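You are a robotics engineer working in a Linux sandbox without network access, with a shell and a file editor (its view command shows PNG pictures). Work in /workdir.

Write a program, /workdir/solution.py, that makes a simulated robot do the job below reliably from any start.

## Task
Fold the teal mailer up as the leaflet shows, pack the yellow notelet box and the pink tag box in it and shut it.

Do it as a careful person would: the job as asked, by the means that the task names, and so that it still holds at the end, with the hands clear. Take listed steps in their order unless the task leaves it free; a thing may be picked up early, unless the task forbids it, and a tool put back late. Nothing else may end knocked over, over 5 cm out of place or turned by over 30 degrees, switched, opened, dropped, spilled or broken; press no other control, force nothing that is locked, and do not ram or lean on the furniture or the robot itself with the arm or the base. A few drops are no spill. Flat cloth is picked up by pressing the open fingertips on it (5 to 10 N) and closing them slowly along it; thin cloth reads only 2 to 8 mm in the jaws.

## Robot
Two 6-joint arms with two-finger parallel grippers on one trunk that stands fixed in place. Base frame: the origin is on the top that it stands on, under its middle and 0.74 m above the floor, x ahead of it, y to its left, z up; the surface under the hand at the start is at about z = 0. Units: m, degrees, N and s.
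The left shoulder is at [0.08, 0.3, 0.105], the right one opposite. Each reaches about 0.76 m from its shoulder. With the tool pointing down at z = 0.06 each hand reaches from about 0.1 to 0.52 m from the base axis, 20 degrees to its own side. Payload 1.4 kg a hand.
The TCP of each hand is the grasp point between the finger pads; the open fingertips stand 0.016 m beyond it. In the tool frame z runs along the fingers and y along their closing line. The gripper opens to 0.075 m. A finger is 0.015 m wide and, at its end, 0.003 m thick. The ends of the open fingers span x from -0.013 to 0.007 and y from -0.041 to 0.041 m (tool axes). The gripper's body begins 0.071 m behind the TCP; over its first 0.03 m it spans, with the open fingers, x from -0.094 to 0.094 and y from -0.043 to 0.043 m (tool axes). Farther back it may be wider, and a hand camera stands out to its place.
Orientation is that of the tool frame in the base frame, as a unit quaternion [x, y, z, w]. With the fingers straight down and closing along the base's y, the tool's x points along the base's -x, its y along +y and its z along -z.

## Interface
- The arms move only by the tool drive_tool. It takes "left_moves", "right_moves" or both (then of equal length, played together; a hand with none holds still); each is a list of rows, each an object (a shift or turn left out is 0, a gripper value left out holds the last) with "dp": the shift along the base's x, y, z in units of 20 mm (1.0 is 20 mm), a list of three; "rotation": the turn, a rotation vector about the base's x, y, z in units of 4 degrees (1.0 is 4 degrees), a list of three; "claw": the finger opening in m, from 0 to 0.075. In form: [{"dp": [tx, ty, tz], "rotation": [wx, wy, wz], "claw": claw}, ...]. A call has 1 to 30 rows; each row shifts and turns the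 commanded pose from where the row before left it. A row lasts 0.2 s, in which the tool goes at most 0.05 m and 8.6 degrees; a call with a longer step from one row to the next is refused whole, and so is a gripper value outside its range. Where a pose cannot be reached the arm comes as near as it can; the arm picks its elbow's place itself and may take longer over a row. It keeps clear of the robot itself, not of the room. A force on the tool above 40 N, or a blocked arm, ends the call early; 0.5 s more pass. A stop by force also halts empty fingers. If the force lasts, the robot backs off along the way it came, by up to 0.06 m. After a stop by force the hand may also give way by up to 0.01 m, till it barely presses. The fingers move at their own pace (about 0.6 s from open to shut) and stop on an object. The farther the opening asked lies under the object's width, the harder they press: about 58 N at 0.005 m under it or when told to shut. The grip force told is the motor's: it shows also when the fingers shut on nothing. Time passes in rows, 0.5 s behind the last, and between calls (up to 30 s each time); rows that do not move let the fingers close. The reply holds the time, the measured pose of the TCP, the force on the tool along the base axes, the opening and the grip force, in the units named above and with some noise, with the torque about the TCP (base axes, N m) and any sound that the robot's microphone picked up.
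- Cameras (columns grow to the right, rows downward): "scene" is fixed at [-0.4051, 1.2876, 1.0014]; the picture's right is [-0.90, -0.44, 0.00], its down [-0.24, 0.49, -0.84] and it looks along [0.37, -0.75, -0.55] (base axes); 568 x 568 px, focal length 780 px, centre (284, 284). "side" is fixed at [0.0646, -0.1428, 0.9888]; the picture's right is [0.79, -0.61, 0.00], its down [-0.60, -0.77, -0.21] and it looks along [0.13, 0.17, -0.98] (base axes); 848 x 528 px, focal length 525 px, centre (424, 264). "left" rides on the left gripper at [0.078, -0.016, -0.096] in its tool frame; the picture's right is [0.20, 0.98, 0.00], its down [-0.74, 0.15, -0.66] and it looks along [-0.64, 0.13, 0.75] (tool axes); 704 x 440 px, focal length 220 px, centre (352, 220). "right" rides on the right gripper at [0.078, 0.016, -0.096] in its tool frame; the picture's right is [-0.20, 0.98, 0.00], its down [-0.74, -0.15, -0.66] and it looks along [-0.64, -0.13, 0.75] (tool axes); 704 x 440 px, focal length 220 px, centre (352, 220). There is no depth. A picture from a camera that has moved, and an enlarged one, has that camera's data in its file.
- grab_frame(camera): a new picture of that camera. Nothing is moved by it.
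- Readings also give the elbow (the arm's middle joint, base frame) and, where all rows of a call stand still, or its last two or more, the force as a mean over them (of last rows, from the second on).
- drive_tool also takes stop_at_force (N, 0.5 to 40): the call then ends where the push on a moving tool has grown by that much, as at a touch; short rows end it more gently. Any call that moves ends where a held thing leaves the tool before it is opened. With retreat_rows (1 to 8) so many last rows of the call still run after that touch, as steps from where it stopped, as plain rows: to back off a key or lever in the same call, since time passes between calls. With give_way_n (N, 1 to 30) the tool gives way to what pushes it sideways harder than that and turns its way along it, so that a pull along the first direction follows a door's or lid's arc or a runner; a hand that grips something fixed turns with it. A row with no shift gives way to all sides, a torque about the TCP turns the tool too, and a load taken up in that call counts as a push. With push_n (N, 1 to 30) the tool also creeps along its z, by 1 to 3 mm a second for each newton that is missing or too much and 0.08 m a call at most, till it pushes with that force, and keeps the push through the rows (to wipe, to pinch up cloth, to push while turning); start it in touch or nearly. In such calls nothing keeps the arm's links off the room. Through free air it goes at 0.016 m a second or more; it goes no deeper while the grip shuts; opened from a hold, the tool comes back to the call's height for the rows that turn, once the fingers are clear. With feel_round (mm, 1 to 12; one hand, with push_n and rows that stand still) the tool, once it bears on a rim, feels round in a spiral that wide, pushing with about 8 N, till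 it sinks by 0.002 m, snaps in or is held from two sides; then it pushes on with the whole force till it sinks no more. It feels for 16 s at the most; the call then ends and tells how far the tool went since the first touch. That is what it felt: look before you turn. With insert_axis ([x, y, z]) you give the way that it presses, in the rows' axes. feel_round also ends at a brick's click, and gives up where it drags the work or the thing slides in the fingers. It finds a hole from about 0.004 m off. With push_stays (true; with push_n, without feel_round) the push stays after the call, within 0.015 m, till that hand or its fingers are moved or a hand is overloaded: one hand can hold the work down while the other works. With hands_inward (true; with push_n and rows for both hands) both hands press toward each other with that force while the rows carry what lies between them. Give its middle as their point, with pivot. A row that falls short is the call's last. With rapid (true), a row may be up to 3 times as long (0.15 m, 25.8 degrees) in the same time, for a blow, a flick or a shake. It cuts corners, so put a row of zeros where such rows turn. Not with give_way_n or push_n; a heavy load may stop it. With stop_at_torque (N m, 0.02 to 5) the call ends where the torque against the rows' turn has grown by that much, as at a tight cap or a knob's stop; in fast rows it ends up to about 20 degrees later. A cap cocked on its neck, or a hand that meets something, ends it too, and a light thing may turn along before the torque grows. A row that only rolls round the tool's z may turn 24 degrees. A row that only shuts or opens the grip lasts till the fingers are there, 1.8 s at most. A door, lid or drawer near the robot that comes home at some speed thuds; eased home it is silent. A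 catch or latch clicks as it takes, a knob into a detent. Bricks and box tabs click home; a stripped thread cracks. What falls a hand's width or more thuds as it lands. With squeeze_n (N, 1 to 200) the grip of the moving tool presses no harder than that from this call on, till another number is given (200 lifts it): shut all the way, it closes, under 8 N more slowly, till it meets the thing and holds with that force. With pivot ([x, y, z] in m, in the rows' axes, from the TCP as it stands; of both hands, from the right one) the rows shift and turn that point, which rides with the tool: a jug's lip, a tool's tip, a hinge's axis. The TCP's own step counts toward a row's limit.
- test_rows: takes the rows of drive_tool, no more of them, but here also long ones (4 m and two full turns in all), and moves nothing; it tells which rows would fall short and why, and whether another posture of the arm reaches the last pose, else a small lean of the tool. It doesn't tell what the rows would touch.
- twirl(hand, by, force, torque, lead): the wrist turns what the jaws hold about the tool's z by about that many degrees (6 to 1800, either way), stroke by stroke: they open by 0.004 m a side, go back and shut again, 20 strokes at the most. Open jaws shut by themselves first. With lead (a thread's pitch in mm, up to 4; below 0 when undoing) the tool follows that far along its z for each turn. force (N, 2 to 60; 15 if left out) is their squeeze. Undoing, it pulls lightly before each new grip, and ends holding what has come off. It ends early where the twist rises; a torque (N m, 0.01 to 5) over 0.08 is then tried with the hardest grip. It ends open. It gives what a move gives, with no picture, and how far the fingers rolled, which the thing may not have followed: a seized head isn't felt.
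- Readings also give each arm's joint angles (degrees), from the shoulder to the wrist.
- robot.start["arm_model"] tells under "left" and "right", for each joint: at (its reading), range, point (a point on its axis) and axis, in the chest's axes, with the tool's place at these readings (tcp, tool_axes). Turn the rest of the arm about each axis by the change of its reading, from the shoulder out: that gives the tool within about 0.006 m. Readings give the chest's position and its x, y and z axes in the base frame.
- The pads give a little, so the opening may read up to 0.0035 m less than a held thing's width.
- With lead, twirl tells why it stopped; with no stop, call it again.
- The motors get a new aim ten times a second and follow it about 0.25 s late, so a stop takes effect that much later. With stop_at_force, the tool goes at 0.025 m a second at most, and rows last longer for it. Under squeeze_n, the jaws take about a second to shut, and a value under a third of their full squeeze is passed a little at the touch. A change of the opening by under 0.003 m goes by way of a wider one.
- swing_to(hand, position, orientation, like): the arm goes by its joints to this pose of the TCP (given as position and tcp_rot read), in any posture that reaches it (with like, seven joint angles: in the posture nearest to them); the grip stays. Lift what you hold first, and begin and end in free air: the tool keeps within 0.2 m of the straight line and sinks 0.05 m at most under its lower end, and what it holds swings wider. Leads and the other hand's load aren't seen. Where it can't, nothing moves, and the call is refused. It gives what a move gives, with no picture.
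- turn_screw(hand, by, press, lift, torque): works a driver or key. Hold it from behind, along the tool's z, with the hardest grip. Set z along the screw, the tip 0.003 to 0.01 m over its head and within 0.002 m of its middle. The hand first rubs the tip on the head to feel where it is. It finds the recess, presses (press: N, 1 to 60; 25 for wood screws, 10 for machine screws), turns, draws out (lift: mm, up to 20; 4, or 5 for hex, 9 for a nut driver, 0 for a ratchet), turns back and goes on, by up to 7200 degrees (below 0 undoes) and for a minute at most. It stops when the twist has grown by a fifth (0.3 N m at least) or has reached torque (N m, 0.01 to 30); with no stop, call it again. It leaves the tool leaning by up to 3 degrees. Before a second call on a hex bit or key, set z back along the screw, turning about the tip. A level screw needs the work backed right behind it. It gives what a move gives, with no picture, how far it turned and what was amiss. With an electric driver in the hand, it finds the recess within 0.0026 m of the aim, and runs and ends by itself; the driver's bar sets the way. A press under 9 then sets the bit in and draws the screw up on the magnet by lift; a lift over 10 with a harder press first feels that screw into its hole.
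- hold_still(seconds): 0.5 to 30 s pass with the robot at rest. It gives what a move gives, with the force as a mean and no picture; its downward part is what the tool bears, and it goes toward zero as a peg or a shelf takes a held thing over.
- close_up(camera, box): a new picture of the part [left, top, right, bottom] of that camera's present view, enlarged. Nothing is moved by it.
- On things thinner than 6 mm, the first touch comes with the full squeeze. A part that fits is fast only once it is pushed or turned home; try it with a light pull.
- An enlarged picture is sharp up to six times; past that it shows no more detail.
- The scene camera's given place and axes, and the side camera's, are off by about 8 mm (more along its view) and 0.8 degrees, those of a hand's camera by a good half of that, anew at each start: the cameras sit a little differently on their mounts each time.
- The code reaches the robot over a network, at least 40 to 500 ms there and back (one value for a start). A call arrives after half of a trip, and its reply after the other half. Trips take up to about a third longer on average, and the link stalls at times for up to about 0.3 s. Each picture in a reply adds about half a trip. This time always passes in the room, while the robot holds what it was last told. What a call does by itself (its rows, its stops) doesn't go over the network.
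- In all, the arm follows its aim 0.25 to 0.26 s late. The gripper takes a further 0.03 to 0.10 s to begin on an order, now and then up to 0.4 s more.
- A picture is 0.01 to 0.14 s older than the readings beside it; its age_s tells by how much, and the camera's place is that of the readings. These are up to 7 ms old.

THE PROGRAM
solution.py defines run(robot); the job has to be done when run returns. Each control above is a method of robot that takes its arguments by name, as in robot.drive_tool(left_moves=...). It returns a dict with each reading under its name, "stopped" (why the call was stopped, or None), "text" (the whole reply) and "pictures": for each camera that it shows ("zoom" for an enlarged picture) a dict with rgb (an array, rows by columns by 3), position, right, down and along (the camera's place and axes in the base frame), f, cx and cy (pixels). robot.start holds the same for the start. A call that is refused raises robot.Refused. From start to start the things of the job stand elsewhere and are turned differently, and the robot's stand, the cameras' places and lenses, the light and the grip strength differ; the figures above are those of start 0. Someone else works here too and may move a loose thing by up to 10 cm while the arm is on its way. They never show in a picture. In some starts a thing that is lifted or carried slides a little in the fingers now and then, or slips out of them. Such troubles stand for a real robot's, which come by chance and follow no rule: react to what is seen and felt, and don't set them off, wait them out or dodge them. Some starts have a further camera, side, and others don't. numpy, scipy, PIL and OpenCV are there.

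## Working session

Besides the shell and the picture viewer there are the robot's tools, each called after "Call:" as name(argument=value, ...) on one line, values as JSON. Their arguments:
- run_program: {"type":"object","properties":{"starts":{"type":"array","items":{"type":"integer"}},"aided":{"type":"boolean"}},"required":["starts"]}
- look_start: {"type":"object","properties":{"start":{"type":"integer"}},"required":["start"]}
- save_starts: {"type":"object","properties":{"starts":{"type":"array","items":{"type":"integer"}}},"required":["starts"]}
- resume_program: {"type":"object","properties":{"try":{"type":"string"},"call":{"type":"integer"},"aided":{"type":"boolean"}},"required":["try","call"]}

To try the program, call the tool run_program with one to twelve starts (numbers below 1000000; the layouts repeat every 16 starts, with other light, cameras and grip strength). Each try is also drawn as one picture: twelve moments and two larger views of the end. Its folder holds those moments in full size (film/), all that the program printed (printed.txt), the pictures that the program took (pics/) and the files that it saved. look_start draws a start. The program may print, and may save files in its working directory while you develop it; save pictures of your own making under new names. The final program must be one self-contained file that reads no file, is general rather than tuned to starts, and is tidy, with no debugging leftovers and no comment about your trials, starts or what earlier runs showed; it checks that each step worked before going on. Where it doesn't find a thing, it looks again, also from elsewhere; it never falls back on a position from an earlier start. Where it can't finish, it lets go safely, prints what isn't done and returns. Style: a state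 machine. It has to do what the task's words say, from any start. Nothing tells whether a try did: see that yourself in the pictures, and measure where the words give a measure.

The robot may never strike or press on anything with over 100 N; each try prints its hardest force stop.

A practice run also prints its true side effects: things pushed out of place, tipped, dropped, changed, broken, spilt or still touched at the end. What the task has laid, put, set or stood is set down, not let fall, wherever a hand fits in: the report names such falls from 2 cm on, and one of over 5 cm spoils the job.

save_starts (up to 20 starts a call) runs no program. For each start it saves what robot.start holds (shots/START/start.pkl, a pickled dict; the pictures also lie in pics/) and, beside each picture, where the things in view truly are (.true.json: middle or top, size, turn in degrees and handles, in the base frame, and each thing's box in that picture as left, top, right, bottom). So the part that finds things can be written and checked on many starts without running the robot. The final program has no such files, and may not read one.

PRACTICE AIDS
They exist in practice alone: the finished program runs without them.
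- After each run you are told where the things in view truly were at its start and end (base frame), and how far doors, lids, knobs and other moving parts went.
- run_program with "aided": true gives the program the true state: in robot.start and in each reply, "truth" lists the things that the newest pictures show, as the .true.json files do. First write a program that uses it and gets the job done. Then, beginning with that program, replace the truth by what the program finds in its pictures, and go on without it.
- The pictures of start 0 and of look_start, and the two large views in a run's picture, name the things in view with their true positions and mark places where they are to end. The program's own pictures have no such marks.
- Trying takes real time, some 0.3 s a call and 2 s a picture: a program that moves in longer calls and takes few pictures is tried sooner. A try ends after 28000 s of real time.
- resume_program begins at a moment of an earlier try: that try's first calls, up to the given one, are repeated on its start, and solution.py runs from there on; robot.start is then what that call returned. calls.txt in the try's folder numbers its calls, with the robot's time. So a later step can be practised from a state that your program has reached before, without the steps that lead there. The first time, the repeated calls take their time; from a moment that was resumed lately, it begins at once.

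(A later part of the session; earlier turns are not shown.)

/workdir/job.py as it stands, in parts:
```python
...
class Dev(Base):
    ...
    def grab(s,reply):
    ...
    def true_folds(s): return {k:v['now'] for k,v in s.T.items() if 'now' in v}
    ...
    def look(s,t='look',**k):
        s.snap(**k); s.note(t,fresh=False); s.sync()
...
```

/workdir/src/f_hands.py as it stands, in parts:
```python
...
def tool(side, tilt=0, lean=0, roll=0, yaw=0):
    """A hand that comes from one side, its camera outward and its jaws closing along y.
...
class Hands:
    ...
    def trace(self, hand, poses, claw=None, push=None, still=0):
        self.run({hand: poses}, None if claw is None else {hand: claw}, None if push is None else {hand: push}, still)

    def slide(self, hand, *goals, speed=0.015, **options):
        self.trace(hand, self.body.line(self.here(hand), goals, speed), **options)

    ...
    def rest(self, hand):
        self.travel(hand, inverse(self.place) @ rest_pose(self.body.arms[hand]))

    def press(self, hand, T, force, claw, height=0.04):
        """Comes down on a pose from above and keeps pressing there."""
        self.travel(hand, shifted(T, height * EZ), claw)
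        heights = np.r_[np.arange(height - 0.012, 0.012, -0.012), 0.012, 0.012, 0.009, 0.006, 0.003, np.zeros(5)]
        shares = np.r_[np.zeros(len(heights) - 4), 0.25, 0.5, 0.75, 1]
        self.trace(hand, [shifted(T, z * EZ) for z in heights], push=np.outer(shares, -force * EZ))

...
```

```bash
cd /workdir && cat src/c_mailer.py src/d_room.py src/f_hands.py
```

```text
# ---------------------------------------------------------------- the mailer
# Its frame lies on the table under the middle of its floor: x along the front wall, y toward the lid.
# A side is -1 (left) or 1 (right), an end -1 (front) or 1 (back). Its measures are in mm.

CARD = 3.0
END_FOLD, SIDE_FOLD, EAR_FOLD, WING_FOLD = 56.5, 88.3, 85.0, 77.0
RIM_FOLD, LINER_FOLD, LINER_EDGE = 146.4, 153.1, 208.8
LID_FOLD, TUCK_FOLD = 114.4, 224.0
SIDES = ENDS = (-1, 1)
WALL_NAME = {-1: "front wall", 1: "back wall"}
SIDE_NAME = {-1: "left", 1: "right"}


def ear_name(side, end):
    return f"{SIDE_NAME[side]} {WALL_NAME[end].split()[0]} ear"


def strip_names(side):
    return [f"{SIDE_NAME[side]} {part}" for part in ("outer wall", "wall top", "inner wall")]


def wing_name(side):
    return f"{SIDE_NAME[side]} lid wing"


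class Panel:
    """A piece of the blank. It lies outward of its fold and turns up about it."""

    def __init__(self, parent, outward, fold, corners):
        corners = np.array(corners, float)
        following = np.roll(corners, -1, 0)
        if np.sum(corners[:, 0] * following[:, 1] - corners[:, 1] * following[:, 0]) < 0:
            corners = corners[::-1]
        self.parent, self.corners = parent, corners * MM
        self.axis = np.cross(outward, EZ)
        self.pivot = (fold * outward + CARD / 2 * EZ) * MM


def cut_blank():
    def mirrored(half, axis):
        flip = (-1, 1) if axis == 0 else (1, -1)
        return np.vstack([half, np.array(half)[::-1] * flip])

    wall = [(85.3, END_FOLD), (85.3, LID_FOLD)]
    notch = [(10.7, LID_FOLD), (7.6, 106.8), (2.5, 104.0)]
    ear = [(EAR_FOLD, 59.5), (133, 59.8), (137, 63.9), (137, 96.6), (112.3, 110.3), (EAR_FOLD, 112.3)]
    wing = [(WING_FOLD, 117), (84.6, 118.7), (91.3, 121.7), (101.3, 128.7), (113, 142.8), (125.7, 162.8),
            (125.7, 200.3), (WING_FOLD, 217.6)]
    tuck = [(72.5, TUCK_FOLD), (72.5, 252), (70.8, 261), (66, 268.8), (58.5, 273.7), (50, 275.5)]
    strip = [(SIDE_FOLD, [(SIDE_FOLD, END_FOLD), (93.6, 57.8), (RIM_FOLD, 57.8)]),
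             (RIM_FOLD, [(RIM_FOLD, 53.5), (LINER_FOLD, 53.5)]),
             (LINER_FOLD, [(LINER_FOLD, 53.3), (LINER_EDGE, 50.8)])]
    panels = {"floor": Panel(None, EY, 0, mirrored([(SIDE_FOLD, -END_FOLD), (SIDE_FOLD, END_FOLD)], 0)),
              "front wall": Panel("floor", -EY, END_FOLD, mirrored(wall + notch, 0) * (1, -1)),
              "back wall": Panel("floor", EY, END_FOLD, mirrored(wall, 0)),
              "lid": Panel("back wall", EY, LID_FOLD, mirrored([(77.5, LID_FOLD), (77.5, TUCK_FOLD)], 0)),
              "tuck flap": Panel("lid", EY, TUCK_FOLD, mirrored(tuck, 0))}
    for side in SIDES:
        for end in ENDS:
            panels[ear_name(side, end)] = Panel(WALL_NAME[end], side * EX, EAR_FOLD, np.array(ear) * (side, end))
        panels[wing_name(side)] = Panel("lid", side * EX, WING_FOLD, np.array(wing) * (side, 1))
        parent = "floor"
        for name, (fold, half) in zip(strip_names(side), strip):
            panels[name] = Panel(parent, side * EX, fold, mirrored(half, 1) * (side, 1))
            parent = name
    return panels


PANELS = cut_blank()


def panel_poses(folds):
    """Where each panel has gone from its place in the flat blank, for fold angles in degrees."""
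    poses = {"floor": np.eye(4)}
    for name, panel in PANELS.items():
        if panel.parent:
            R = turn(panel.axis, folds.get(name, 0))
            poses[name] = poses[panel.parent] @ pose(panel.pivot - R @ panel.pivot, R)
    return poses


# ---------------------------------------------------------------- clearance

FINGER_BALLS = np.array([(-1, 1, 12, 5), (-4, 3, -8, 8), (-18, 3, -6, 5), (-4, 7, -32, 9), (-22, 7, -26, 9),
                         (-39, 7, -28, 7), (-6, 11, -57, 12), (-32, 11, -55, 12), (-58, 11, -52, 11),
                         (-85, 11, -63, 11)]) * MM
PALM_BALLS = np.array([(x, y, -81, 13) for x in (-86, -59, -32, -6) for y in (-30, 0, 30)] +
                      [(-44, 0, z, 31) for z in (-115, -145)] + [(5, 0, -114, 10), (42, 0, -110, 14)]) * MM
FINGERS = 2 * len(FINGER_BALLS)
HAND = FINGERS + len(PALM_BALLS) + 1
UPPER_ARM = slice(HAND, HAND + 6)
LINK_RADIUS = 0.04
POST_FOOT, POST_TOP = np.array([-0.007, -0.002, 0.098]), np.array([-0.147, 0, 0.5])
POST_DRUMS = (0.063, 0.054), (0.041, 0.098)  # radius and height
POLE_RADIUS = 0.032
ARM_DRUM, ARM_PLATE = (0.04, 0.166), (0.05, 0.117, 0.045)
UNREACHABLE = -1.0


def hull(arm, q, opening):
    """Balls (x, y, z, radius) that fill fingers, palm, camera and links."""
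    T, P, _ = arm.chain(q)
    finger = FINGER_BALLS + (0, opening / 2, 0, 0)
    hand = np.vstack([finger, finger * (1, -1, 1, 1), PALM_BALLS, np.r_[arm.mount[:3, 3], 0.02]])
    hand[:, :3] = carry(T, hand[:, :3])
    links = np.vstack([np.linspace(P[j], P[j + 1], n) for j, n in ((1, 6), (2, 7), (3, 3))])
    return np.vstack([hand, np.c_[links, np.full(len(links), LINK_RADIUS)]])


def ball_gap(a, b):
    return (np.linalg.norm(a[:, None, :3] - b[None, :, :3], axis=2) - a[:, None, 3] - b[None, :, 3]).min()


def drum_gap(balls, foot, radius, height):
    aside = np.linalg.norm(balls[:, :2] - foot[:2], axis=1) - radius
    return (np.hypot(np.maximum(aside, 0), np.maximum(balls[:, 2] - height, 0)) - balls[:, 3]).min()


def post_gap(balls):
    pole = POST_TOP - POST_FOOT
    d = balls[:, :3] - POST_FOOT
    d -= np.clip(d @ pole / (pole @ pole), 0, 2)[:, None] * pole
    return min([(np.linalg.norm(d, axis=1) - POLE_RADIUS - balls[:, 3]).min()] +
               [drum_gap(balls, POST_FOOT, *drum) for drum in POST_DRUMS])


def base_gap(balls, foot):
    d = np.maximum(np.abs(balls[:, :3] - foot) - ARM_PLATE, 0)
    return min((np.linalg.norm(d, axis=1) - balls[:, 3]).min(), drum_gap(balls, foot, *ARM_DRUM))


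def plate_gap(balls, T, corners, thickness):
    """Gap to a plate whose underside has these corners in the plane z = 0 of the pose T."""
    X = carry(inverse(T), balls[:, :3])
    sides = np.roll(corners, -1, 0) - corners
    d = X[:, None, :2] - corners
    along = np.clip((d * sides).sum(2) / ((sides * sides).sum(1) + 1e-12), 0, 1)
    aside = np.linalg.norm(d - along[..., None] * sides, axis=2).min(1)
    level = (d[..., 1] < 0) != (d[..., 1] < sides[:, 1])
    inside = (level & (d[..., 0] < d[..., 1] * sides[:, 0] / (sides[:, 1] + 1e-15))).sum(1) % 2 == 1
    over = np.maximum(np.abs(X[:, 2] - thickness / 2) - thickness / 2, 0)
    return (np.hypot(np.where(inside, 0, aside), over) - balls[:, 3]).min()


class Stance:
    """An arm at one pose: the space it truly fills, and that which the robot's own guard reckons with."""

    def __init__(self, arm, q, opening, force=np.zeros(3)):
        told = q + arm.torques(q, force) / STIFFNESS
        self.arm, self.q = arm, q
        self.true = hull(arm, q + arm.bend(q, 0), opening) + np.r_[arm.error[BASE], 0]
        self.told = hull(arm, told, opening)
        self.slack = min(arm.slack(q), arm.slack(told))

    def own_gap(self):
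        """The least gap to the table, the post, the arms' bases and the joints' ends (a degree for 3 mm)."""
        foot = self.arm.foot
        gaps = [3 * MM * (self.slack - 1), (self.true[FINGERS:, 2] - self.true[FINGERS:, 3]).min()]
        for balls in (self.true, self.told):
            gaps += [post_gap(balls), base_gap(balls[:HAND], foot), base_gap(balls[:HAND], foot * (1, -1, 1))]
        gaps.append(ball_gap(self.told[:HAND], self.told[UPPER_ARM]) - 0.01)
        return min(gaps)

    def gap_to(self, other):
        return min(ball_gap(self.true, other.true), ball_gap(self.told, other.told))


class Room:
    """Knows what stands where, and finds free ways for the hands."""

    def __init__(self, body):
        self.body = body
        self.plates = {}                     # name: (pose, corners, thickness)

    def stances(self, hand, poses, opening, force=np.zeros(3)):
        """The arm at each of the poses, or None if one is out of reach."""
        arm, q, found = self.body.arms[hand], None, []
        for T in poses:
            q, miss = arm.reach(T, q)
            if miss > 1e-3:
                return None
            found.append(Stance(arm, q, opening, force))
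        return found

    def now(self, hand):
        arm = self.body.arms[hand]
        stance = Stance(arm, arm.q, arm.width)
        stance.told = hull(arm, arm.aim, arm.width)
        return stance

    def gap(self, stances, plates=(), others=()):
        """The least gap of the stances to the robot, to the plates and to the other arm's stances."""
        if stances is None:
            return UNREACHABLE
        balls = np.vstack([s.true for s in stances])
        return min([s.own_gap() for s in stances] + [plate_gap(balls, *plate) for plate in plates] +
                   [s.gap_to(o) for s in stances for o in others])

    def way(self, hand, goal, opening, plates):
        """Poses that lead to the goal, as clear of everything as can be, and their least gap."""
        arm, start = self.body.arms[hand], self.body.where(hand)
        other = [self.now(partner(hand))]
        first, (last, miss) = arm.q, arm.reach(goal)
        if miss > 1e-3:
            raise Trouble(f"the {hand} hand cannot reach")

        def least(qs):
            return self.gap([Stance(arm, q, opening) for q in qs], plates, other)

        def raised(T, height):
            q, miss = arm.reach(shifted(T, height * EZ))
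            return [np.clip(q, arm.limits[:, 0] + 0.05, arm.limits[:, 1] - 0.05)] if miss < 1e-3 else []

        enough = min(0.012, least([first]) - 0.002, least([last]) - 0.002)
        rest = [arm.reach(rest_pose(arm))[0]]
        routes = [[]]
        for height in (0.04, 0.09):
            up, down = raised(start, height), raised(goal, height)
            routes += [down, up, up + down]
        routes += [rest, up + rest + down, raised(start, 0.15) + rest + raised(goal, 0.15)]
        best = None
        for route in routes:
            knots = [first] + route + [last]
            qs = np.vstack([np.linspace(a, b, int(np.abs(b - a).max() / 0.09) + 3) for a, b in zip(knots, knots[1:])])
            found = least(qs), knots
            if best is None or found[0] > best[0]:
                best = found
            if found[0] >= enough:
                break
        return [T for a, b in zip(best[1], best[1][1:]) for T in arm.sweep(a, b)], best[0]


def partner(hand):
    return HANDS[1 - HANDS.index(hand)]


def facing(along, x_axis):
    """The tool's orientation from the way its fingers point and the side its camera is on."""
    z = unit(along)
    x = unit(x_axis - z * np.dot(x_axis, z))
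    return np.stack([x, np.cross(z, x), z], 1)


def rest_pose(arm):
    out = EX
    return pose(arm.foot + 0.2 * out + 0.19 * EZ, facing(0.55 * out - EZ, -out))


# ---------------------------------------------------------------- hand moves in the mailer's frame

def sin(degrees):
    return np.sin(np.radians(degrees))


def cos(degrees):
    return np.cos(np.radians(degrees))


def tool(side, tilt=0, lean=0, roll=0, yaw=0):
    """A hand that comes from one side, its camera outward and its jaws closing along y.

    Roll turns the camera to the front; tilt takes the wrist out to that side, lean takes it to the front.
    """
    return (turn(EZ, yaw) @ turn(EX, lean) @ turn(EY, side * tilt) @ turn(EZ, -side * roll) @
            facing(-EZ, side * EX))


def at(point, R, toward=None, opening=0.0):
    """The pose that puts the fingertips at a point (mm), or the tip of the finger that lies toward a direction."""
    offset = TIP_POINT if toward is None else TIP_POINT + EY * np.sign(R[:, 1] @ toward) * opening / 2
    return pose(np.array(point, float) * MM - R @ offset + 0.005 * abs(R[2, 0]) * EZ, R)


def between(rows, count):
    """Rows of numbers with that many steps from each to the next."""
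    rows = np.array(rows, float)
    return np.vstack([np.linspace(a, b, count + 1)[1:] for a, b in zip(rows, rows[1:])])


def best_of(options, score):
    """The option with the highest score, and that score."""
    scores = [score(option) for option in options]
    return options[int(np.argmax(scores))], max(scores)


class Hands:
    """Moves the hands round the mailer, whose place and folds it keeps."""

    def __init__(self, robot):
        self.robot = robot
        self.body = Body(robot)
        self.room = Room(self.body)
        self.place = np.eye(4)
        self.folds = {name: 0.0 for name in PANELS}

    def card(self, folds=None, place=None, names=PANELS):
        """The mailer's panels as plates."""
        poses = panel_poses(self.folds if folds is None else {**self.folds, **folds})
        place = self.place if place is None else place
        return [(place @ poses[name], PANELS[name].corners, CARD * MM) for name in names]

    def things(self):
        return list(self.room.plates.values())

    def stances(self, hand, poses, opening=0.0, force=(0, 0, 0), place=None):
        place = self.place if place is None else place
        return self.room.stances(hand, [place @ T for T in poses], opening, place[:3, :3] @ force)

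    def here(self, hand):
        return inverse(self.place) @ self.body.where(hand)

    def tip(self, hand, toward=None):
        """Where the fingertips are (mm), or the tip of the finger that lies toward a direction."""
        T = self.here(hand)
        return (T[:3, 3] - at((0, 0, 0), T[:3, :3], toward, self.body.arms[hand].claw)[:3, 3]) / MM

    def run(self, paths, claws=None, pushes=None, still=0):
        """Runs poses, and forces to push with, given in the mailer's frame."""
        why = self.body.follow({h: [self.place @ T for T in path] for h, path in paths.items()}, claws, still,
                               {h: np.array(f, float) @ self.place[:3, :3].T for h, f in (pushes or {}).items()})
        if why:
            raise Trouble(why)

    def trace(self, hand, poses, claw=None, push=None, still=0):
        self.run({hand: poses}, None if claw is None else {hand: claw}, None if push is None else {hand: push}, still)

    def slide(self, hand, *goals, speed=0.015, **options):
        self.trace(hand, self.body.line(self.here(hand), goals, speed), **options)

    def travel(self, hand, goal, claw=None):
        """Goes to a pose by a way that is clear of everything."""
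        arm = self.body.arms[hand]
        opening = max(arm.width, claw or 0)
        path, _ = self.room.way(hand, self.place @ goal, opening, self.things() + self.card())
        self.trace(hand, [inverse(self.place) @ T for T in path], claw)

    def rest(self, hand):
        self.travel(hand, inverse(self.place) @ rest_pose(self.body.arms[hand]))

    def press(self, hand, T, force, claw, height=0.04):
        """Comes down on a pose from above and keeps pressing there."""
        self.travel(hand, shifted(T, height * EZ), claw)
        heights = np.r_[np.arange(height - 0.012, 0.012, -0.012), 0.012, 0.012, 0.009, 0.006, 0.003, np.zeros(5)]
        shares = np.r_[np.zeros(len(heights) - 4), 0.25, 0.5, 0.75, 1]
        self.trace(hand, [shifted(T, z * EZ) for z in heights], push=np.outer(shares, -force * EZ))

    def withdraw(self, hand, *shifts, claw=None):
        """Stops pushing, and leaves by these shifts (mm)."""
        T = self.here(hand)
        goals = [shifted(T, d * MM) for d in np.cumsum(np.array(shifts, float), 0)]
        self.trace(hand, [T] * (2 if claw is None else 4) + self.body.line(T, goals, 0.015), claw)

    def wait(self, seconds):
        self.body.take(self.robot.hold_still(seconds=seconds))
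```

```bash
cd /workdir && cat src/g_walls.py job.py lab.py solution.py
```

```text
# ---------------------------------------------------------------- the front and back walls

WALL = LID_FOLD - END_FOLD                   # height of a wall
HOLD = 15.0                                  # N with which a hand holds the card down
BITE = 9.0                                   # N with which a pad bears on an edge to lift it
WIDE = 0.075
ROOMY = 0.02                                 # a gap beyond which more is no better
TIGHT = 0.002                                # the least gap that is dared


class Walls(Hands):
    """Raises the front and back walls, and moves the mailer by its front wall."""

    def lift_edge(self, hand, fold, out, length, R, opening, top):
        """Bears on a flap's edge with a pad and takes it up by friction. Tells whether it held."""
        def pad(angle, radius):
            return at(fold + radius * (out * cos(angle) + EZ * sin(angle)) - 2 * EZ, R, out, opening)

        self.press(hand, pad(0, length + 8), 3, opening)
        shares = np.array([0.3, 0.5, 0.7, 0.9, 1, 1])
        self.trace(hand, [pad(0, length + d) for d in (6, 4, 2, 0, 0, 0)],
                   push=np.outer(shares, -BITE * out) - 2 * EZ, still=1)
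        radius = (self.tip(hand, out) - fold) @ out
        self.note("seat", hand); self.note("holder", partner(hand))
        angles = np.r_[0, 0, 1:7, 8:top:2.5, top]
        self.trace(hand, [pad(a, radius) for a in angles], still=1,
                   push=[EZ - BITE * (out * cos(a) + EZ * sin(a) / 2) for a in angles])
        tip = self.tip(hand, out) - fold
        self.note(f"seat {radius:.1f} -> {np.hypot(tip @ out, tip[2]):.1f} z {tip[2]:.1f}", partner(hand))
        held = np.hypot(tip @ out, tip[2]) > radius - 8 and abs(radius - length + 4) < 9
        back = [pad(a, radius) for a in np.linspace(top, 18, 5)] if held else [pad(top + 10, radius)]
        self.trace(hand, back + [pad(18, length + 12)] * 2)
        return held

    def front_lift_plan(self):
        """The lifting hand's side, place along the wall and turn, and the holding hand's pose."""
        def lifter(option):
            hand, side, u, tilt, yaw = option
            R = tool(side, tilt, 5, yaw=yaw)
            free = self.stances(hand, [at((u, -LID_FOLD - 9, 0), R, -EY, WIDE)], WIDE)
            pushing = self.stances(hand, [at((u, -LID_FOLD, 0), R, -EY, WIDE), at((u, -95, 30), R, -EY, WIDE)],
                                   WIDE, BITE * EY)
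            over = self.stances(hand, [at((u, -35, 30), tool(side, tilt, 18), -EY, 0.045)], 0.045, 4 * EY)
            return free + pushing + over if free and pushing and over else None

        def ease(option):
            return min(self.room.gap(lifter(option), self.things()), ROOMY) - 1e-4 * (option[3] + 3 * abs(option[4]))

        options = [(hand, side, u, tilt, yaw) for hand in HANDS for side in SIDES for u in (-72, -50, -28, 28, 50, 72)
                   for tilt in (0, 15, 30) for yaw in (0, -20, 20)]
        plans = []
        for option in sorted(options, key=ease, reverse=True)[:14]:
            other, taken = partner(option[0]), lifter(option)
            if taken:
                holds = [at((option[2] + du, v, 2), tool(side, tilt, lean)) for side in SIDES for du in (0, -12, 12)
                         for v in (28, 40) for tilt in (15, 32, 46) for lean in (-12, -28)]
                hold, room = best_of(holds, lambda T: min(ROOMY, self.room.gap(
                    self.stances(other, [T], 0, -HOLD * EZ), self.things(), taken)))
                plans.append((min(room, self.room.gap(taken, self.things())), ease(option) + room, option, hold))
        room, _, option, hold = max(plans, key=lambda plan: (plan[0] > TIGHT, plan[1]))
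        self.note(f"plan {option} room {room * 1000:.0f}")
        if room < TIGHT:
            raise Trouble("there is no room to lift the front wall")
        return option, hold

    def raise_front(self):
        (hand, side, u, tilt, yaw), hold = self.front_lift_plan()
        R, fold = tool(side, tilt, 5, yaw=yaw), np.array([u, -END_FOLD, 0])
        self.rest(hand)
        self.press(partner(hand), hold, HOLD, 0.0)
        self.note("hold", partner(hand))
        if self.folds["front wall"] > 8 or self.lift_edge(hand, fold, -EY, WALL, R, WIDE, 42):
            self.note("lifted")
            # y and z of the pad's tip, lean, share of the yaw, opening and force
            steps = between([(-124, 14, 5, 1, WIDE, 0), (-123, -1, 5, 1, WIDE, 0), (-112, -1, 5, 1, WIDE, 6),
                             (-110, 8, 5, 1, WIDE, 6), (-105, 18, 5, 1, WIDE, 5), (-97, 28, 6, 1, WIDE, 4),
                             (-80, 32, 8, 0.5, 0.06, 3), (-58, 33, 12, 0, 0.05, 3), (-34, 30, 18, 0, 0.045, 4)], 4)
            poses = [at((u, y, z), tool(side, tilt, lean, yaw=yaw * share), -EY, opening)
                     for y, z, lean, share, opening, _ in steps]
            self.travel(hand, poses[0], WIDE)
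            self.trace(hand, poses, steps[:, 4], np.outer(steps[:, 5], EY))
            self.wait(10)
            self.note("over", hand)
            self.slide(hand, at((u, -66, 34), tool(side, tilt, 10), -EY, 0.045), speed=0.008)
        self.withdraw(hand, (0, 0, 45))
        self.rest(hand)
        self.withdraw(partner(hand), (0, 0, 50))
        self.rest(partner(hand))

    def front_grip(self, side, u, tilt):
        """The pose in which a hand takes the standing front wall."""
        angle = self.folds["front wall"]
        return at((u, -END_FOLD - 30 * cos(angle), 30 * sin(angle)), tool(side, tilt, (90 - angle) / 2))

    def take_front(self, hand, T):
        """Shuts the hand on the front wall, and gives the pose in which it then holds it upright."""
        self.travel(hand, shifted(T, 0.045 * EZ), 0.055)
        self.slide(hand, T, still=1)
        self.trace(hand, [T] * 5, np.linspace(0.04, 0, 5), still=2)
        self.note(f"grip {self.body.arms[hand].width}")
        if self.body.arms[hand].width < 0.0005:
            self.let_go(hand)
            raise Trouble("the front wall is not in the fingers")

    def let_go(self, hand):
        self.withdraw(hand, (0, 0, 50), claw=0.05)
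        self.rest(hand)

    def drag(self, goal):
        """Takes the mailer by its front wall toward a place, as far as one grip reaches."""
        shift = goal[:3, 3] - self.place[:3, 3]
        swivel = (yaw_of(goal) - yaw_of(self.place) + np.pi) % (2 * np.pi) - np.pi
        count = int(max(np.linalg.norm(shift) / 0.012, abs(swivel) / np.radians(5))) + 2
        shares = np.linspace(0, 1, count)
        ahead = np.minimum(1, shares * max(1, abs(swivel) / np.radians(60)))
        places = [pose(self.place[:3, 3] + a * shift, spin(EZ, s * swivel) @ self.place[:3, :3])
                  for a, s in zip(ahead, shares)]
        for hand in HANDS:
            self.rest(hand)

        def progress(option):
            hand, *grip = option
            G, other, least = self.front_grip(*grip), [self.room.now(partner(hand))], ROOMY
            for k, place in enumerate(places):
                room = self.room.gap(self.stances(hand, [G, shifted(G, 0.045 * EZ)], 0.05, place=place),
                                     self.things(), other)
                if room < (2 * TIGHT if k < 3 else 0.01):
                    return k + least
                least = min(least, room)
            return count + least

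        (hand, *grip), reached = best_of([(hand, side, u, tilt) for hand in HANDS for side in SIDES
                                          for u in (0, -55, 55) for tilt in (0, 22)], progress)
        self.note(f"drag {hand} {grip} {reached:.3f}/{count}")
        if reached < 2:
            raise Trouble("there is no room to take the front wall")
        G = self.front_grip(*grip)
        self.take_front(hand, G)
        G = shifted(G, 0.003 * EZ)
        self.trace(hand, [inverse(self.place) @ place @ G for place in places[:int(reached)]], still=1)
        self.place = places[int(reached) - 1]
        self.let_go(hand)

    def tipped(self, G, angle):
        """The grip on the front wall when the floor is tipped up about the back fold."""
        back, front = PANELS["back wall"].pivot, PANELS["front wall"].pivot
        fold = back + turn(EX, -angle) @ (front - back)
        lean = (90 - self.folds["front wall"]) / 2
        return pose(fold, turn(EX, -(lean + 40) * angle / 108)) @ shifted(G, -front)

    def back_fold_plan(self, place):
        """The grip for tipping the floor, the hold on the back wall, and the least gap they leave."""
        back = PANELS["back wall"].pivot
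        upright = place @ pose(back - turn(EX, -108) @ back, turn(EX, -108))
        raised = self.card(place=upright, names=["floor"] + strip_names(-1) + strip_names(1))

        def tipper(option):
            G = self.front_grip(*option[1:])
            return self.stances(option[0], [self.tipped(G, a) for a in (0, 35, 70, 108)], 0.02, place=place)

        options = [(hand, side, side * u, tilt) for hand in HANDS for side in SIDES
                   for u in (55, 25, -25, -55) for tilt in (10, 22, 34, 44)]
        plans = [(UNREACHABLE, None, None)]
        for option in sorted(options, key=lambda o: -self.room.gap(tipper(o), self.things()))[:8]:
            taken = tipper(option)
            if taken:
                def room(T):
                    held = self.stances(partner(option[0]), [T], 0, -HOLD * EZ, place)
                    return self.room.gap(held, self.things() + raised, taken)

                hold, least = best_of([at((side * u, 98, 2), tool(side, tilt, lean)) for side in SIDES
                                       for u in (65, 30, 0) for tilt in (20, 35, 46) for lean in (-32, -42)], room)
                plans.append((min(least, self.room.gap(taken, self.things())), option, hold))
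        return max(plans, key=lambda plan: plan[0])

    def raise_back(self):
        """Holds the back wall down and tips the floor up against it, which creases the fold between them."""
        room, option, hold = self.back_fold_plan(self.place)
        self.note(f"plan {option} room {room * 1000:.0f}")
        if room < TIGHT:
            raise Trouble("there is no room to fold the back wall")
        hand, G = option[0], self.front_grip(*option[1:])
        self.take_front(hand, G)
        self.press(partner(hand), hold, HOLD, 0.0)
        angles = np.arange(0, 109, 3)
        self.trace(hand, [self.tipped(G, a) for a in angles],
                   push=[min(a / 15, 4) * (EY * cos(a) - EZ * sin(a)) for a in angles])
        self.note("tipped", hand)
        self.wait(30)
        self.trace(hand, [self.tipped(G, a) for a in np.arange(104, 60, -4)])
        self.withdraw(partner(hand), (0, 10, 40))
        self.rest(partner(hand))
        self.trace(hand, [self.tipped(G, a) for a in np.arange(60, -1, -4)], still=1)
        self.folds["back wall"] = 60
        self.let_go(hand)
from lab import *
Base=[c for c in (globals().get(n) for n in ('Lid','Packing','Sides','Walls')) if c][0]
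class Dev(Base):
    def __init__(s,robot,state=None):
        if state is None: super().__init__(robot); s.fixed={k:v for k,v in robot.start['pictures'].items() if k not in HANDS}; s.T={}
        else:
            S=pickle.load(open(state if state.startswith('/') else f'/workdir/runs/{state}','rb')); b,S=restore(robot,S)
            s.robot=robot; s.body=b; s.room=Room(b); s.fixed=b.fixed; s.place=S.get('B',np.eye(4)); s.folds=S.get('folds',{n:0. for n in PANELS}); s.room.plates=S.get('plates',{}); s.T=S.get('T',{})
        s.cam='side' if 'side' in s.fixed else 'scene'; s.grab(robot.start)
    def grab(s,reply):
        T=truth(reply); s.T.update(T)
        if 'mailer' in T:
            m=T['mailer']; y0=np.radians(m['yaw']); s.tilt=m['tilt']; y=y0
            P=[(PANELS[k].pivot[:2],T[k]['pivot'][:2]) for k in ('front wall','back wall','left outer wall','right outer wall') if k in T]+[((0,0),m['centre'][:2])]
            if len(P)>2 and m['tilt']<2:
                a,c=np.array(P).transpose(1,0,2); a0=a-a.mean(0); c0=c-c.mean(0)
                y=np.arctan2((a0[:,0]*c0[:,1]-a0[:,1]*c0[:,0]).sum(),(a0*c0).sum()); y=y0+np.clip((y-y0+np.pi)%(2*np.pi)-np.pi,-.009,.009)
            s.Bt=flat_pose(*m['centre'][:2],y)
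    def true_folds(s): return {k:v['now'] for k,v in s.T.items() if 'now' in v}
    def snap(s,half=0.16,p=(0,0,0.04),cam=None):
        cam=cam or s.cam; c=s.fixed[cam]; X=carry(inverse(camera_pose(c)),carry(s.place,p)); u,v=project(c,X); h=c['f']*half/X[2]; H,W=c['rgb'].shape[:2]
        r=s.robot.close_up(camera=cam,box=[max(0,int(u-h*1.2)),max(0,int(v-h)),min(W,int(u+h*1.2)),min(H,int(v+h))]); s.grab(r)
    def look(s,t='look',**k):
        s.snap(**k); s.note(t,fresh=False); s.sync()
    def sync(s):
        s.place=s.Bt; s.folds.update(s.true_folds())
        for n in ('yellow notelet box','pink tag box'):
            if n in s.T: t=s.T[n]; s.room.plates[n]=(flat_pose(*t['centre'][:2],np.radians(t['yaw'])),np.array([[1,1],[-1,1],[-1,-1],[1,-1]])*t['size'][:2]/2,0.017)
        if 'mailer leaflet' in s.T:
            t=s.T['mailer leaflet']; w,d,h=t['size']
            s.room.plates['leaflet']=(flat_pose(*t['centre'][:2],np.radians(t['yaw']))@pose((0,0,h/2),turn(EX,np.degrees(np.arctan2(h,d)))),np.array([[1,1],[-1,1],[-1,-1],[1,-1]])*[w/2,np.hypot(d,h)/2],0.004)
    def note(s,t,h=None,fresh=True):
        if fresh: s.grab(s.body.reply)
        d=inverse(s.place)@s.Bt
        f={''.join(w[0] for w in k.split())+('t' if k.endswith('top') else 'g' if k.endswith('wing') else ''):round(v) for k,v in s.true_folds().items() if abs(v)>2.5}
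        f={k:v for k,v in f.items() if getattr(s,'last',{}).get(k)!=v or not fresh}; s.last={**getattr(s,'last',{}),**f}
        print(f"{s.body.reply['clock']:.0f}s",t,'|',' '.join(f'{k}{v}' for k,v in f.items()),f'B {d[0,3]*1000:.0f},{d[1,3]*1000:.0f},{np.degrees(yaw_of(d)):.0f}'+(f' tilt{s.tilt}' if s.tilt else ''),*((np.round(s.tip(h)).astype(int),np.round(s.place[:3,:3].T@s.body.arms[h].force).astype(int)) if h else ()))
    def keep(s,name='state.pkl'):
        s.body.fixed=s.fixed; s.wait(0.5); keep(s.body,name,B=s.place,folds=s.folds,plates=s.room.plates,T=s.T); print('kept',name,s.body.reply['clock'])
import sys,pickle,glob,json,os
for f in sorted(glob.glob('/workdir/src/*.py')): exec(compile(open(f).read(),f,'exec'))
np.set_printoptions(suppress=True,linewidth=200,precision=1)
import vis
DOWN=np.diag([-1.,1,-1])
def aim(z,x):
    z=unit(z); x=unit(np.array(x,float)-z*np.dot(x,z)); return np.stack([x,np.cross(z,x),z],1)
def truth(reply): return {t['name'].replace('teal mailer','').strip() or 'mailer':t for t in reply['truth']}
def mailer_truth(reply):
    m=truth(reply)['mailer']; return flat_pose(*m['centre'][:2],np.radians(m['yaw']))
def angles(reply): return {k:v['now'] for k,v in truth(reply).items() if 'now' in v and abs(v['now'])>0.5}
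def zoom(b,cam,P,half):
    c=b.fixed[cam]; X=carry(inverse(camera_pose(c)),P); u,v=project(c,X); h=c['f']*half/X[2]; H,W=c['rgb'].shape[:2]
    return b.robot.close_up(camera=cam,box=[max(0,int(u-h*1.2)),max(0,int(v-h)),min(W,int(u+h*1.2)),min(H,int(v+h))])['pictures']['zoom']
def views(b,h,B):
    arm=b.arms[h]; out=[]
    c=carry(B,(0,0.03,0)); d=unit((c-arm.foot)*[1,1,0]); s=np.cross(EZ,d)
    for fw,sd,z,tilt,lean,roll in [(-.02,0,.13,10,0,0),(0,.04,.07,20,-15,70),(0,-.04,.07,20,15,-70),(.03,0,.05,8,0,20),(0,0,.06,50,0,85),(-.04,0,.06,15,25,0),(0,0,.06,50,0,-85),(0.02,0,.09,15,-25,-20)]:
        R=turn(s,-tilt)@turn(d,lean)@turn(EZ,roll)@aim(-EZ,-d)
        out.append(pose(c+fw*d+sd*s+z*EZ,R))
    return out
def calibrate(b,h,B):
    from scipy.optimize import least_squares
    arm=b.arms[h]; D=[]
    for k,V in enumerate(views(b,h,B)):
        if k==0: b.swing(h,V)
        else:
            why=b.follow({h:b.line(b.where(h),[V],0.03)},{h:0.0},1)
            if why: print(why); b.swing(h,b.where(h))
        c=b.picture(h); q,_=arm.solve(camera_pose(c)@inverse(arm.mount),arm.q)
        M,n,m,sd=vis.fit(c,inverse(arm.true_pose(q)@arm.true_mount())@B)
        if n<40: print('poor',k,n); continue
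        D.append((q,arm.heading.copy(),B@inverse(M)@inverse(arm.mount)))
        def res(x):
            arm.error=ERROR_MEAN+x*ERROR_SPREAD
            return np.r_[np.concatenate([gap(arm.true_pose(q,s)@arm.true_mount()@inverse(arm.mount),T)/([0.0007]*3+[0.004]*3) for q,s,T in D]),x]
        o=least_squares(res,(arm.error-ERROR_MEAN)/ERROR_SPREAD); r=res(o.x)
    print(h,'cal rms mm',r[:-27].reshape(-1,6)[:,:3].std()*0.7,'off',np.degrees(arm.error[OFFSET]),arm.error[BASE]*1000,arm.error[MOUNT][:3]*1000)
    return D
def keep(b,name,**extra):
    pickle.dump(dict(arms={h:a.__dict__ for h,a in b.arms.items()},fixed=b.fixed,**extra),open(name,'wb'))
def restore(robot,name):
    S=name if isinstance(name,dict) else pickle.load(open(name,'rb')); b=Body.__new__(Body); b.robot=robot; b.arms={}
    for h in HANDS: b.arms[h]=Arm.__new__(Arm); b.arms[h].__dict__.update(S['arms'][h])
    b.fixed=S['fixed']; b.reply=robot.start; return b,S
def fresh(robot):
    b=Body(robot); b.fixed={k:v for k,v in robot.start['pictures'].items() if k not in HANDS}; return b
TIPP=TIP_POINT
def sd(a): return np.sin(np.radians(a))
def cd(a): return np.cos(np.radians(a))
import sys; sys.path.insert(0,'/workdir')
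from job import *
def run(robot):
  j=Dev(robot,'020_start15/state.pkl'); j.look()
  hand,side,u,tilt,yaw='left',1,28,0,0
  j.rest(hand); j.press('right',at((u,30,2),tool(-1,32,-12)),15,0.0)
  fold=np.array([u,-END_FOLD,0]); out=-EY
  def cam(): r=robot.grab_frame(camera='left'); j.grab(r)
  cam()
  for opening,lean in ((0.075,5),(0.06,5),(0.075,9)):
    R=tool(side,tilt,lean)
    pad=lambda a,r: at(fold+r*(out*cos(a)+EZ*sin(a))-2*EZ,R,out,opening)
    def say(t): 
        j.grab(j.body.reply); T=j.here(hand); print(t,j.tip(hand,out)-fold,'lean %.1f'%np.degrees(np.arctan2(T[1,2],-T[2,2])),j.place[:3,:3].T@j.body.arms[hand].force,j.true_folds().get('front wall'),j.body.arms[hand].width)
    j.press(hand,pad(0,66),3,opening); say('down'); cam()
    j.trace(hand,[pad(0,58+d) for d in (6,4,2,0,0,0)],push=np.outer([0.3,0.5,0.7,0.9,1,1],-9*out)-2*EZ,still=1); say('seat'); cam()
    r=(j.tip(hand,out)-fold)@out
    for A in ([0,0],[1,2,3],[4,5,6],[8,10,12],[14,16]):
        j.trace(hand,[pad(a,r) for a in A],still=1,push=[EZ-9*(out*cos(a)+EZ*sin(a)/2) for a in A]); say(str(A))
    j.slide(hand,pad(25,75))
```

View /workdir/start0/pics/000_scene.png

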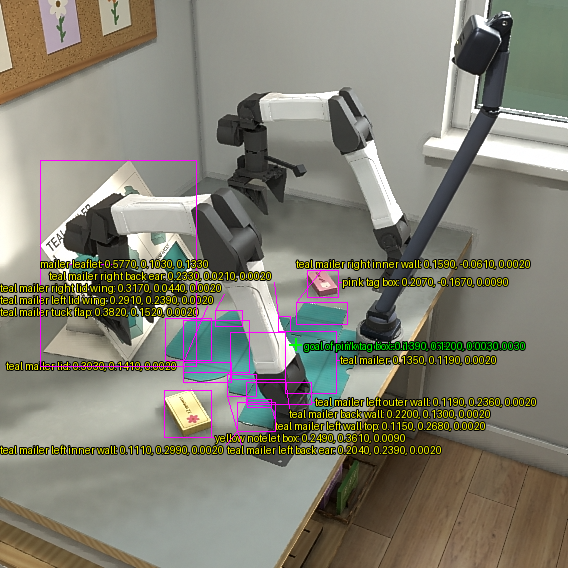

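View /workdir/start0/pics/000_side.png

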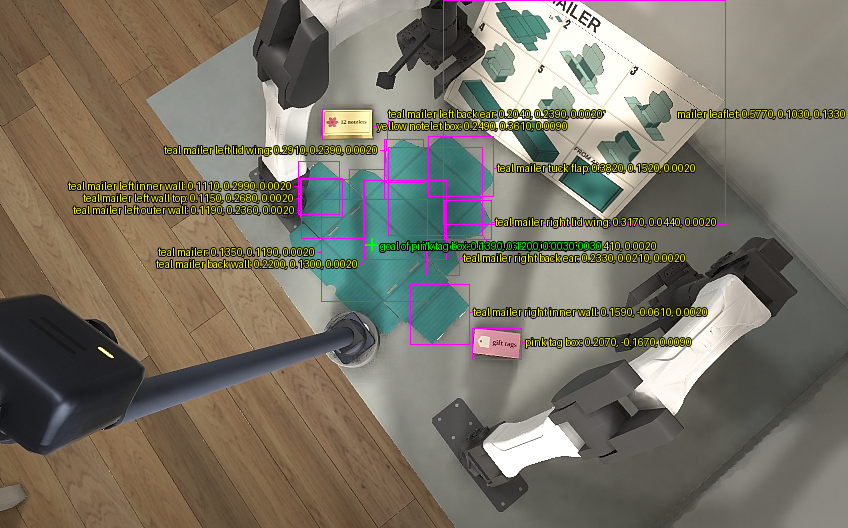

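```bash
cd /workdir && cat runs/026_start15/printed.txt; ls runs/026_start15/pics | head -30; cat m.py; python m.py 26 left 2 700
```

```text
82s look |  B 0,0,-0
down [  0.1 -68.9   1.3] lean 4.2 [-1.4  1.1  7.7] 0.0 0.0746
seat [ -1.8 -52.8   1.3] lean 5.7 [-1.1 -9.2  6.4] -0.0 0.0746
[0, 0] [ -1.4 -52.4   1.4] lean 5.1 [ -2.3 -10.    3. ] -0.0 0.0746
[1, 2, 3] [ -2.  -52.1   1.4] lean 5.0 [ 1.2 -8.3 -1.8] 0.1 0.0746
[4, 5, 6] [ -1.6 -52.2   3.4] lean 5.1 [-0.9 -6.2 -1.9] 2.4 0.0746
[8, 10, 12] [ -1.2 -52.1   4.9] lean 5.2 [-1.6 -7.2 -2.2] 3.4 0.0746
[14, 16] [ -1.7 -52.3   7.5] lean 5.2 [-0.2 -7.1 -2.7] 5.8 0.0746
down [ -0.3 -68.1   1.5] lean 4.1 [-0.9  0.4  8.4] 0.0 0.0593
seat [ -2.3 -52.7   1.8] lean 5.7 [-1.6 -9.9  4.4] 0.0 0.0604
[0, 0] [ -2.4 -51.8   1.7] lean 5.2 [ -2.4 -10.2   3.3] -0.0 0.0604
[1, 2, 3] [ -2.3 -51.6   1.6] lean 5.2 [-0.8 -6.6 -0.7] 0.0 0.0603
[4, 5, 6] [ -2.6 -52.1   5.3] lean 5.2 [-1.  -5.  -1.4] 3.6 0.0603
[8, 10, 12] [ -2.  -51.8   7.4] lean 5.3 [-0.5 -7.7 -2. ] 6.0 0.0603
[14, 16] [ -2.2 -51.7   8.3] lean 5.3 [ -0.9 -10.3  -2.1] 6.0 0.0607
down [ -3.  -64.6   1.1] lean 9.2 [-0.4 -0.5  9.6] 0.1 0.0745
seat [ -3.1 -52.    1.5] lean 9.4 [-2.2 -9.7  5.3] 0.1 0.0749
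[0, 0] [ -3.3 -51.7   1.7] lean 9.0 [ -2.4 -10.1   2.7] 0.1 0.0749
[1, 2, 3] [ -3.2 -51.9   1.5] lean 8.9 [ 0.  -7.7 -1.3] 0.1 0.0749
[4, 5, 6] [ -2.9 -51.7   5. ] lean 9.1 [ 0.2 -5.5 -1.2] 3.4 0.0749
[8, 10, 12] [ -2.7 -51.8   6.9] lean 9.1 [-0.  -7.1 -2.1] 5.5 0.0749
[14, 16] [ -3.2 -51.9   7.8] lean 9.1 [-1.3 -9.9 -1.6] 5.6 0.0749
053_zoom.json
053_zoom.png
058_left.json
058_left.png
062_left.json
062_left.png
065_left.json
065_left.png
076_left.json
076_left.png
078_left.json
078_left.png
089_left.json
089_left.png
091_left.json
091_left.png
#!/usr/bin/env python3
# montage: m.py run [pattern] [cols] [width] [first] [last]
import sys,glob
from PIL import Image,ImageDraw
run=glob.glob(f'runs/{sys.argv[1]}*')[0]; pat=sys.argv[2] if len(sys.argv)>2 else 'zoom'
cols=int(sys.argv[3]) if len(sys.argv)>3 else 3; w=int(sys.argv[4]) if len(sys.argv)>4 else 450
fs=sorted(glob.glob(f'{run}/film/*.png')) if pat=='film' else [f for f in sorted(glob.glob(f'{run}/pics/*.png')+glob.glob(f'{run}/*.jpg')) if any(p in f.split('/')[-1] for p in pat.split(',')) and '/000_' not in f]
if len(sys.argv)>5: fs=fs[int(sys.argv[5]):int(sys.argv[6]) if len(sys.argv)>6 else None]
ims=[]
for f in fs:
    im=Image.open(f).convert('RGB')
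    if 'zoom' in f and im.width>im.height*1.3: m=(im.width-int(im.height*1.25))//2; im=im.crop((m,0,im.width-m,im.height))
    im=im.resize((w,int(im.height*w/im.width)),Image.LANCZOS); ImageDraw.Draw(im).text((3,3),f.split('/')[-1],fill=(255,255,0)); ims.append(im)
h=max(i.height for i in ims); W=Image.new('RGB',(w*min(cols,len(ims)),h*((len(ims)-1)//cols+1)))
for k,im in enumerate(ims): W.paste(im,((k%cols)*w,(k//cols)*h))
W.save('v/a.png'); print(len(ims),W.size)Traceback (most recent call last):
  File "/workdir/m.py", line 5, in <module>
    run=glob.glob(f'runs/{sys.argv[1]}*')[0]; pat=sys.argv[2] if len(sys.argv)>2 else 'zoom'
        ~~~~~~~~~~~~~~~~~~~~~~~~~~~~~~~~~^^^
IndexError: list index out of range
```

```bash
cd /workdir && cat > solution.py <<'EOF'
import sys; sys.path.insert(0,'/workdir')
from job import *
def run(robot):
  j=Dev(robot,'020_start15/state.pkl'); j.look()
  hand,side,u,tilt,yaw='left',1,28,0,0
  j.rest(hand); j.press('right',at((u,30,2),tool(-1,32,-12)),15,0.0)
  fold=np.array([u,-END_FOLD,0]); out=-EY
  def cam(): r=robot.grab_frame(camera='left'); j.grab(r)
  opening,lean=0.075,5
  R=tool(side,tilt,lean)
  pad=lambda a,r,dz=0: at(fold+r*(out*cos(a)+EZ*sin(a))+dz*EZ,R,out,opening)
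  def say(t):
        j.grab(j.body.reply); A=j.body.arms[hand]; print(t,j.tip(hand,out)-fold,j.place[:3,:3].T@A.force,j.true_folds().get('front wall'),np.degrees(A.aim-A.q),A.heading)
  j.press(hand,pad(0,66,-2),3,opening); say('down'); cam()
  for z in (0,3,6,9,12,15,12,9,6):
      j.trace(hand,[pad(0,66,z)],still=1); say(f'free {z}')
  j.press(hand,pad(0,66,-2),3,opening); say('down')
  j.trace(hand,[pad(0,58+d,-2) for d in (6,4,2,0,0,0)],push=np.outer([0.3,0.5,0.7,0.9,1,1],-9*out)-2*EZ,still=1); say('seat')
  t=j.tip(hand,out)-fold; r=t@out; z0=t[2]; up=0
  for k in range(14):
      t=j.tip(hand,out)-fold; a=np.degrees(np.arctan2(t[2]-z0,t@out))
      A=[a+2,a+4,a+6]
      j.trace(hand,[pad(x,r,z0) for x in A],still=1,push=[(1+up)*EZ-9*out*cos(x) for x in A]); say(f'{a:.1f} up{up}')
      t=j.tip(hand,out)-fold; a2=np.degrees(np.arctan2(t[2]-z0,t@out))
      if a2<a+2: up+=0.5
      if a2>45 or np.hypot(t@out,t[2])<r-10: break
  cam()
  j.slide(hand,pad(25,75))
  say('end')
EOF
```

```text
(no output)
```

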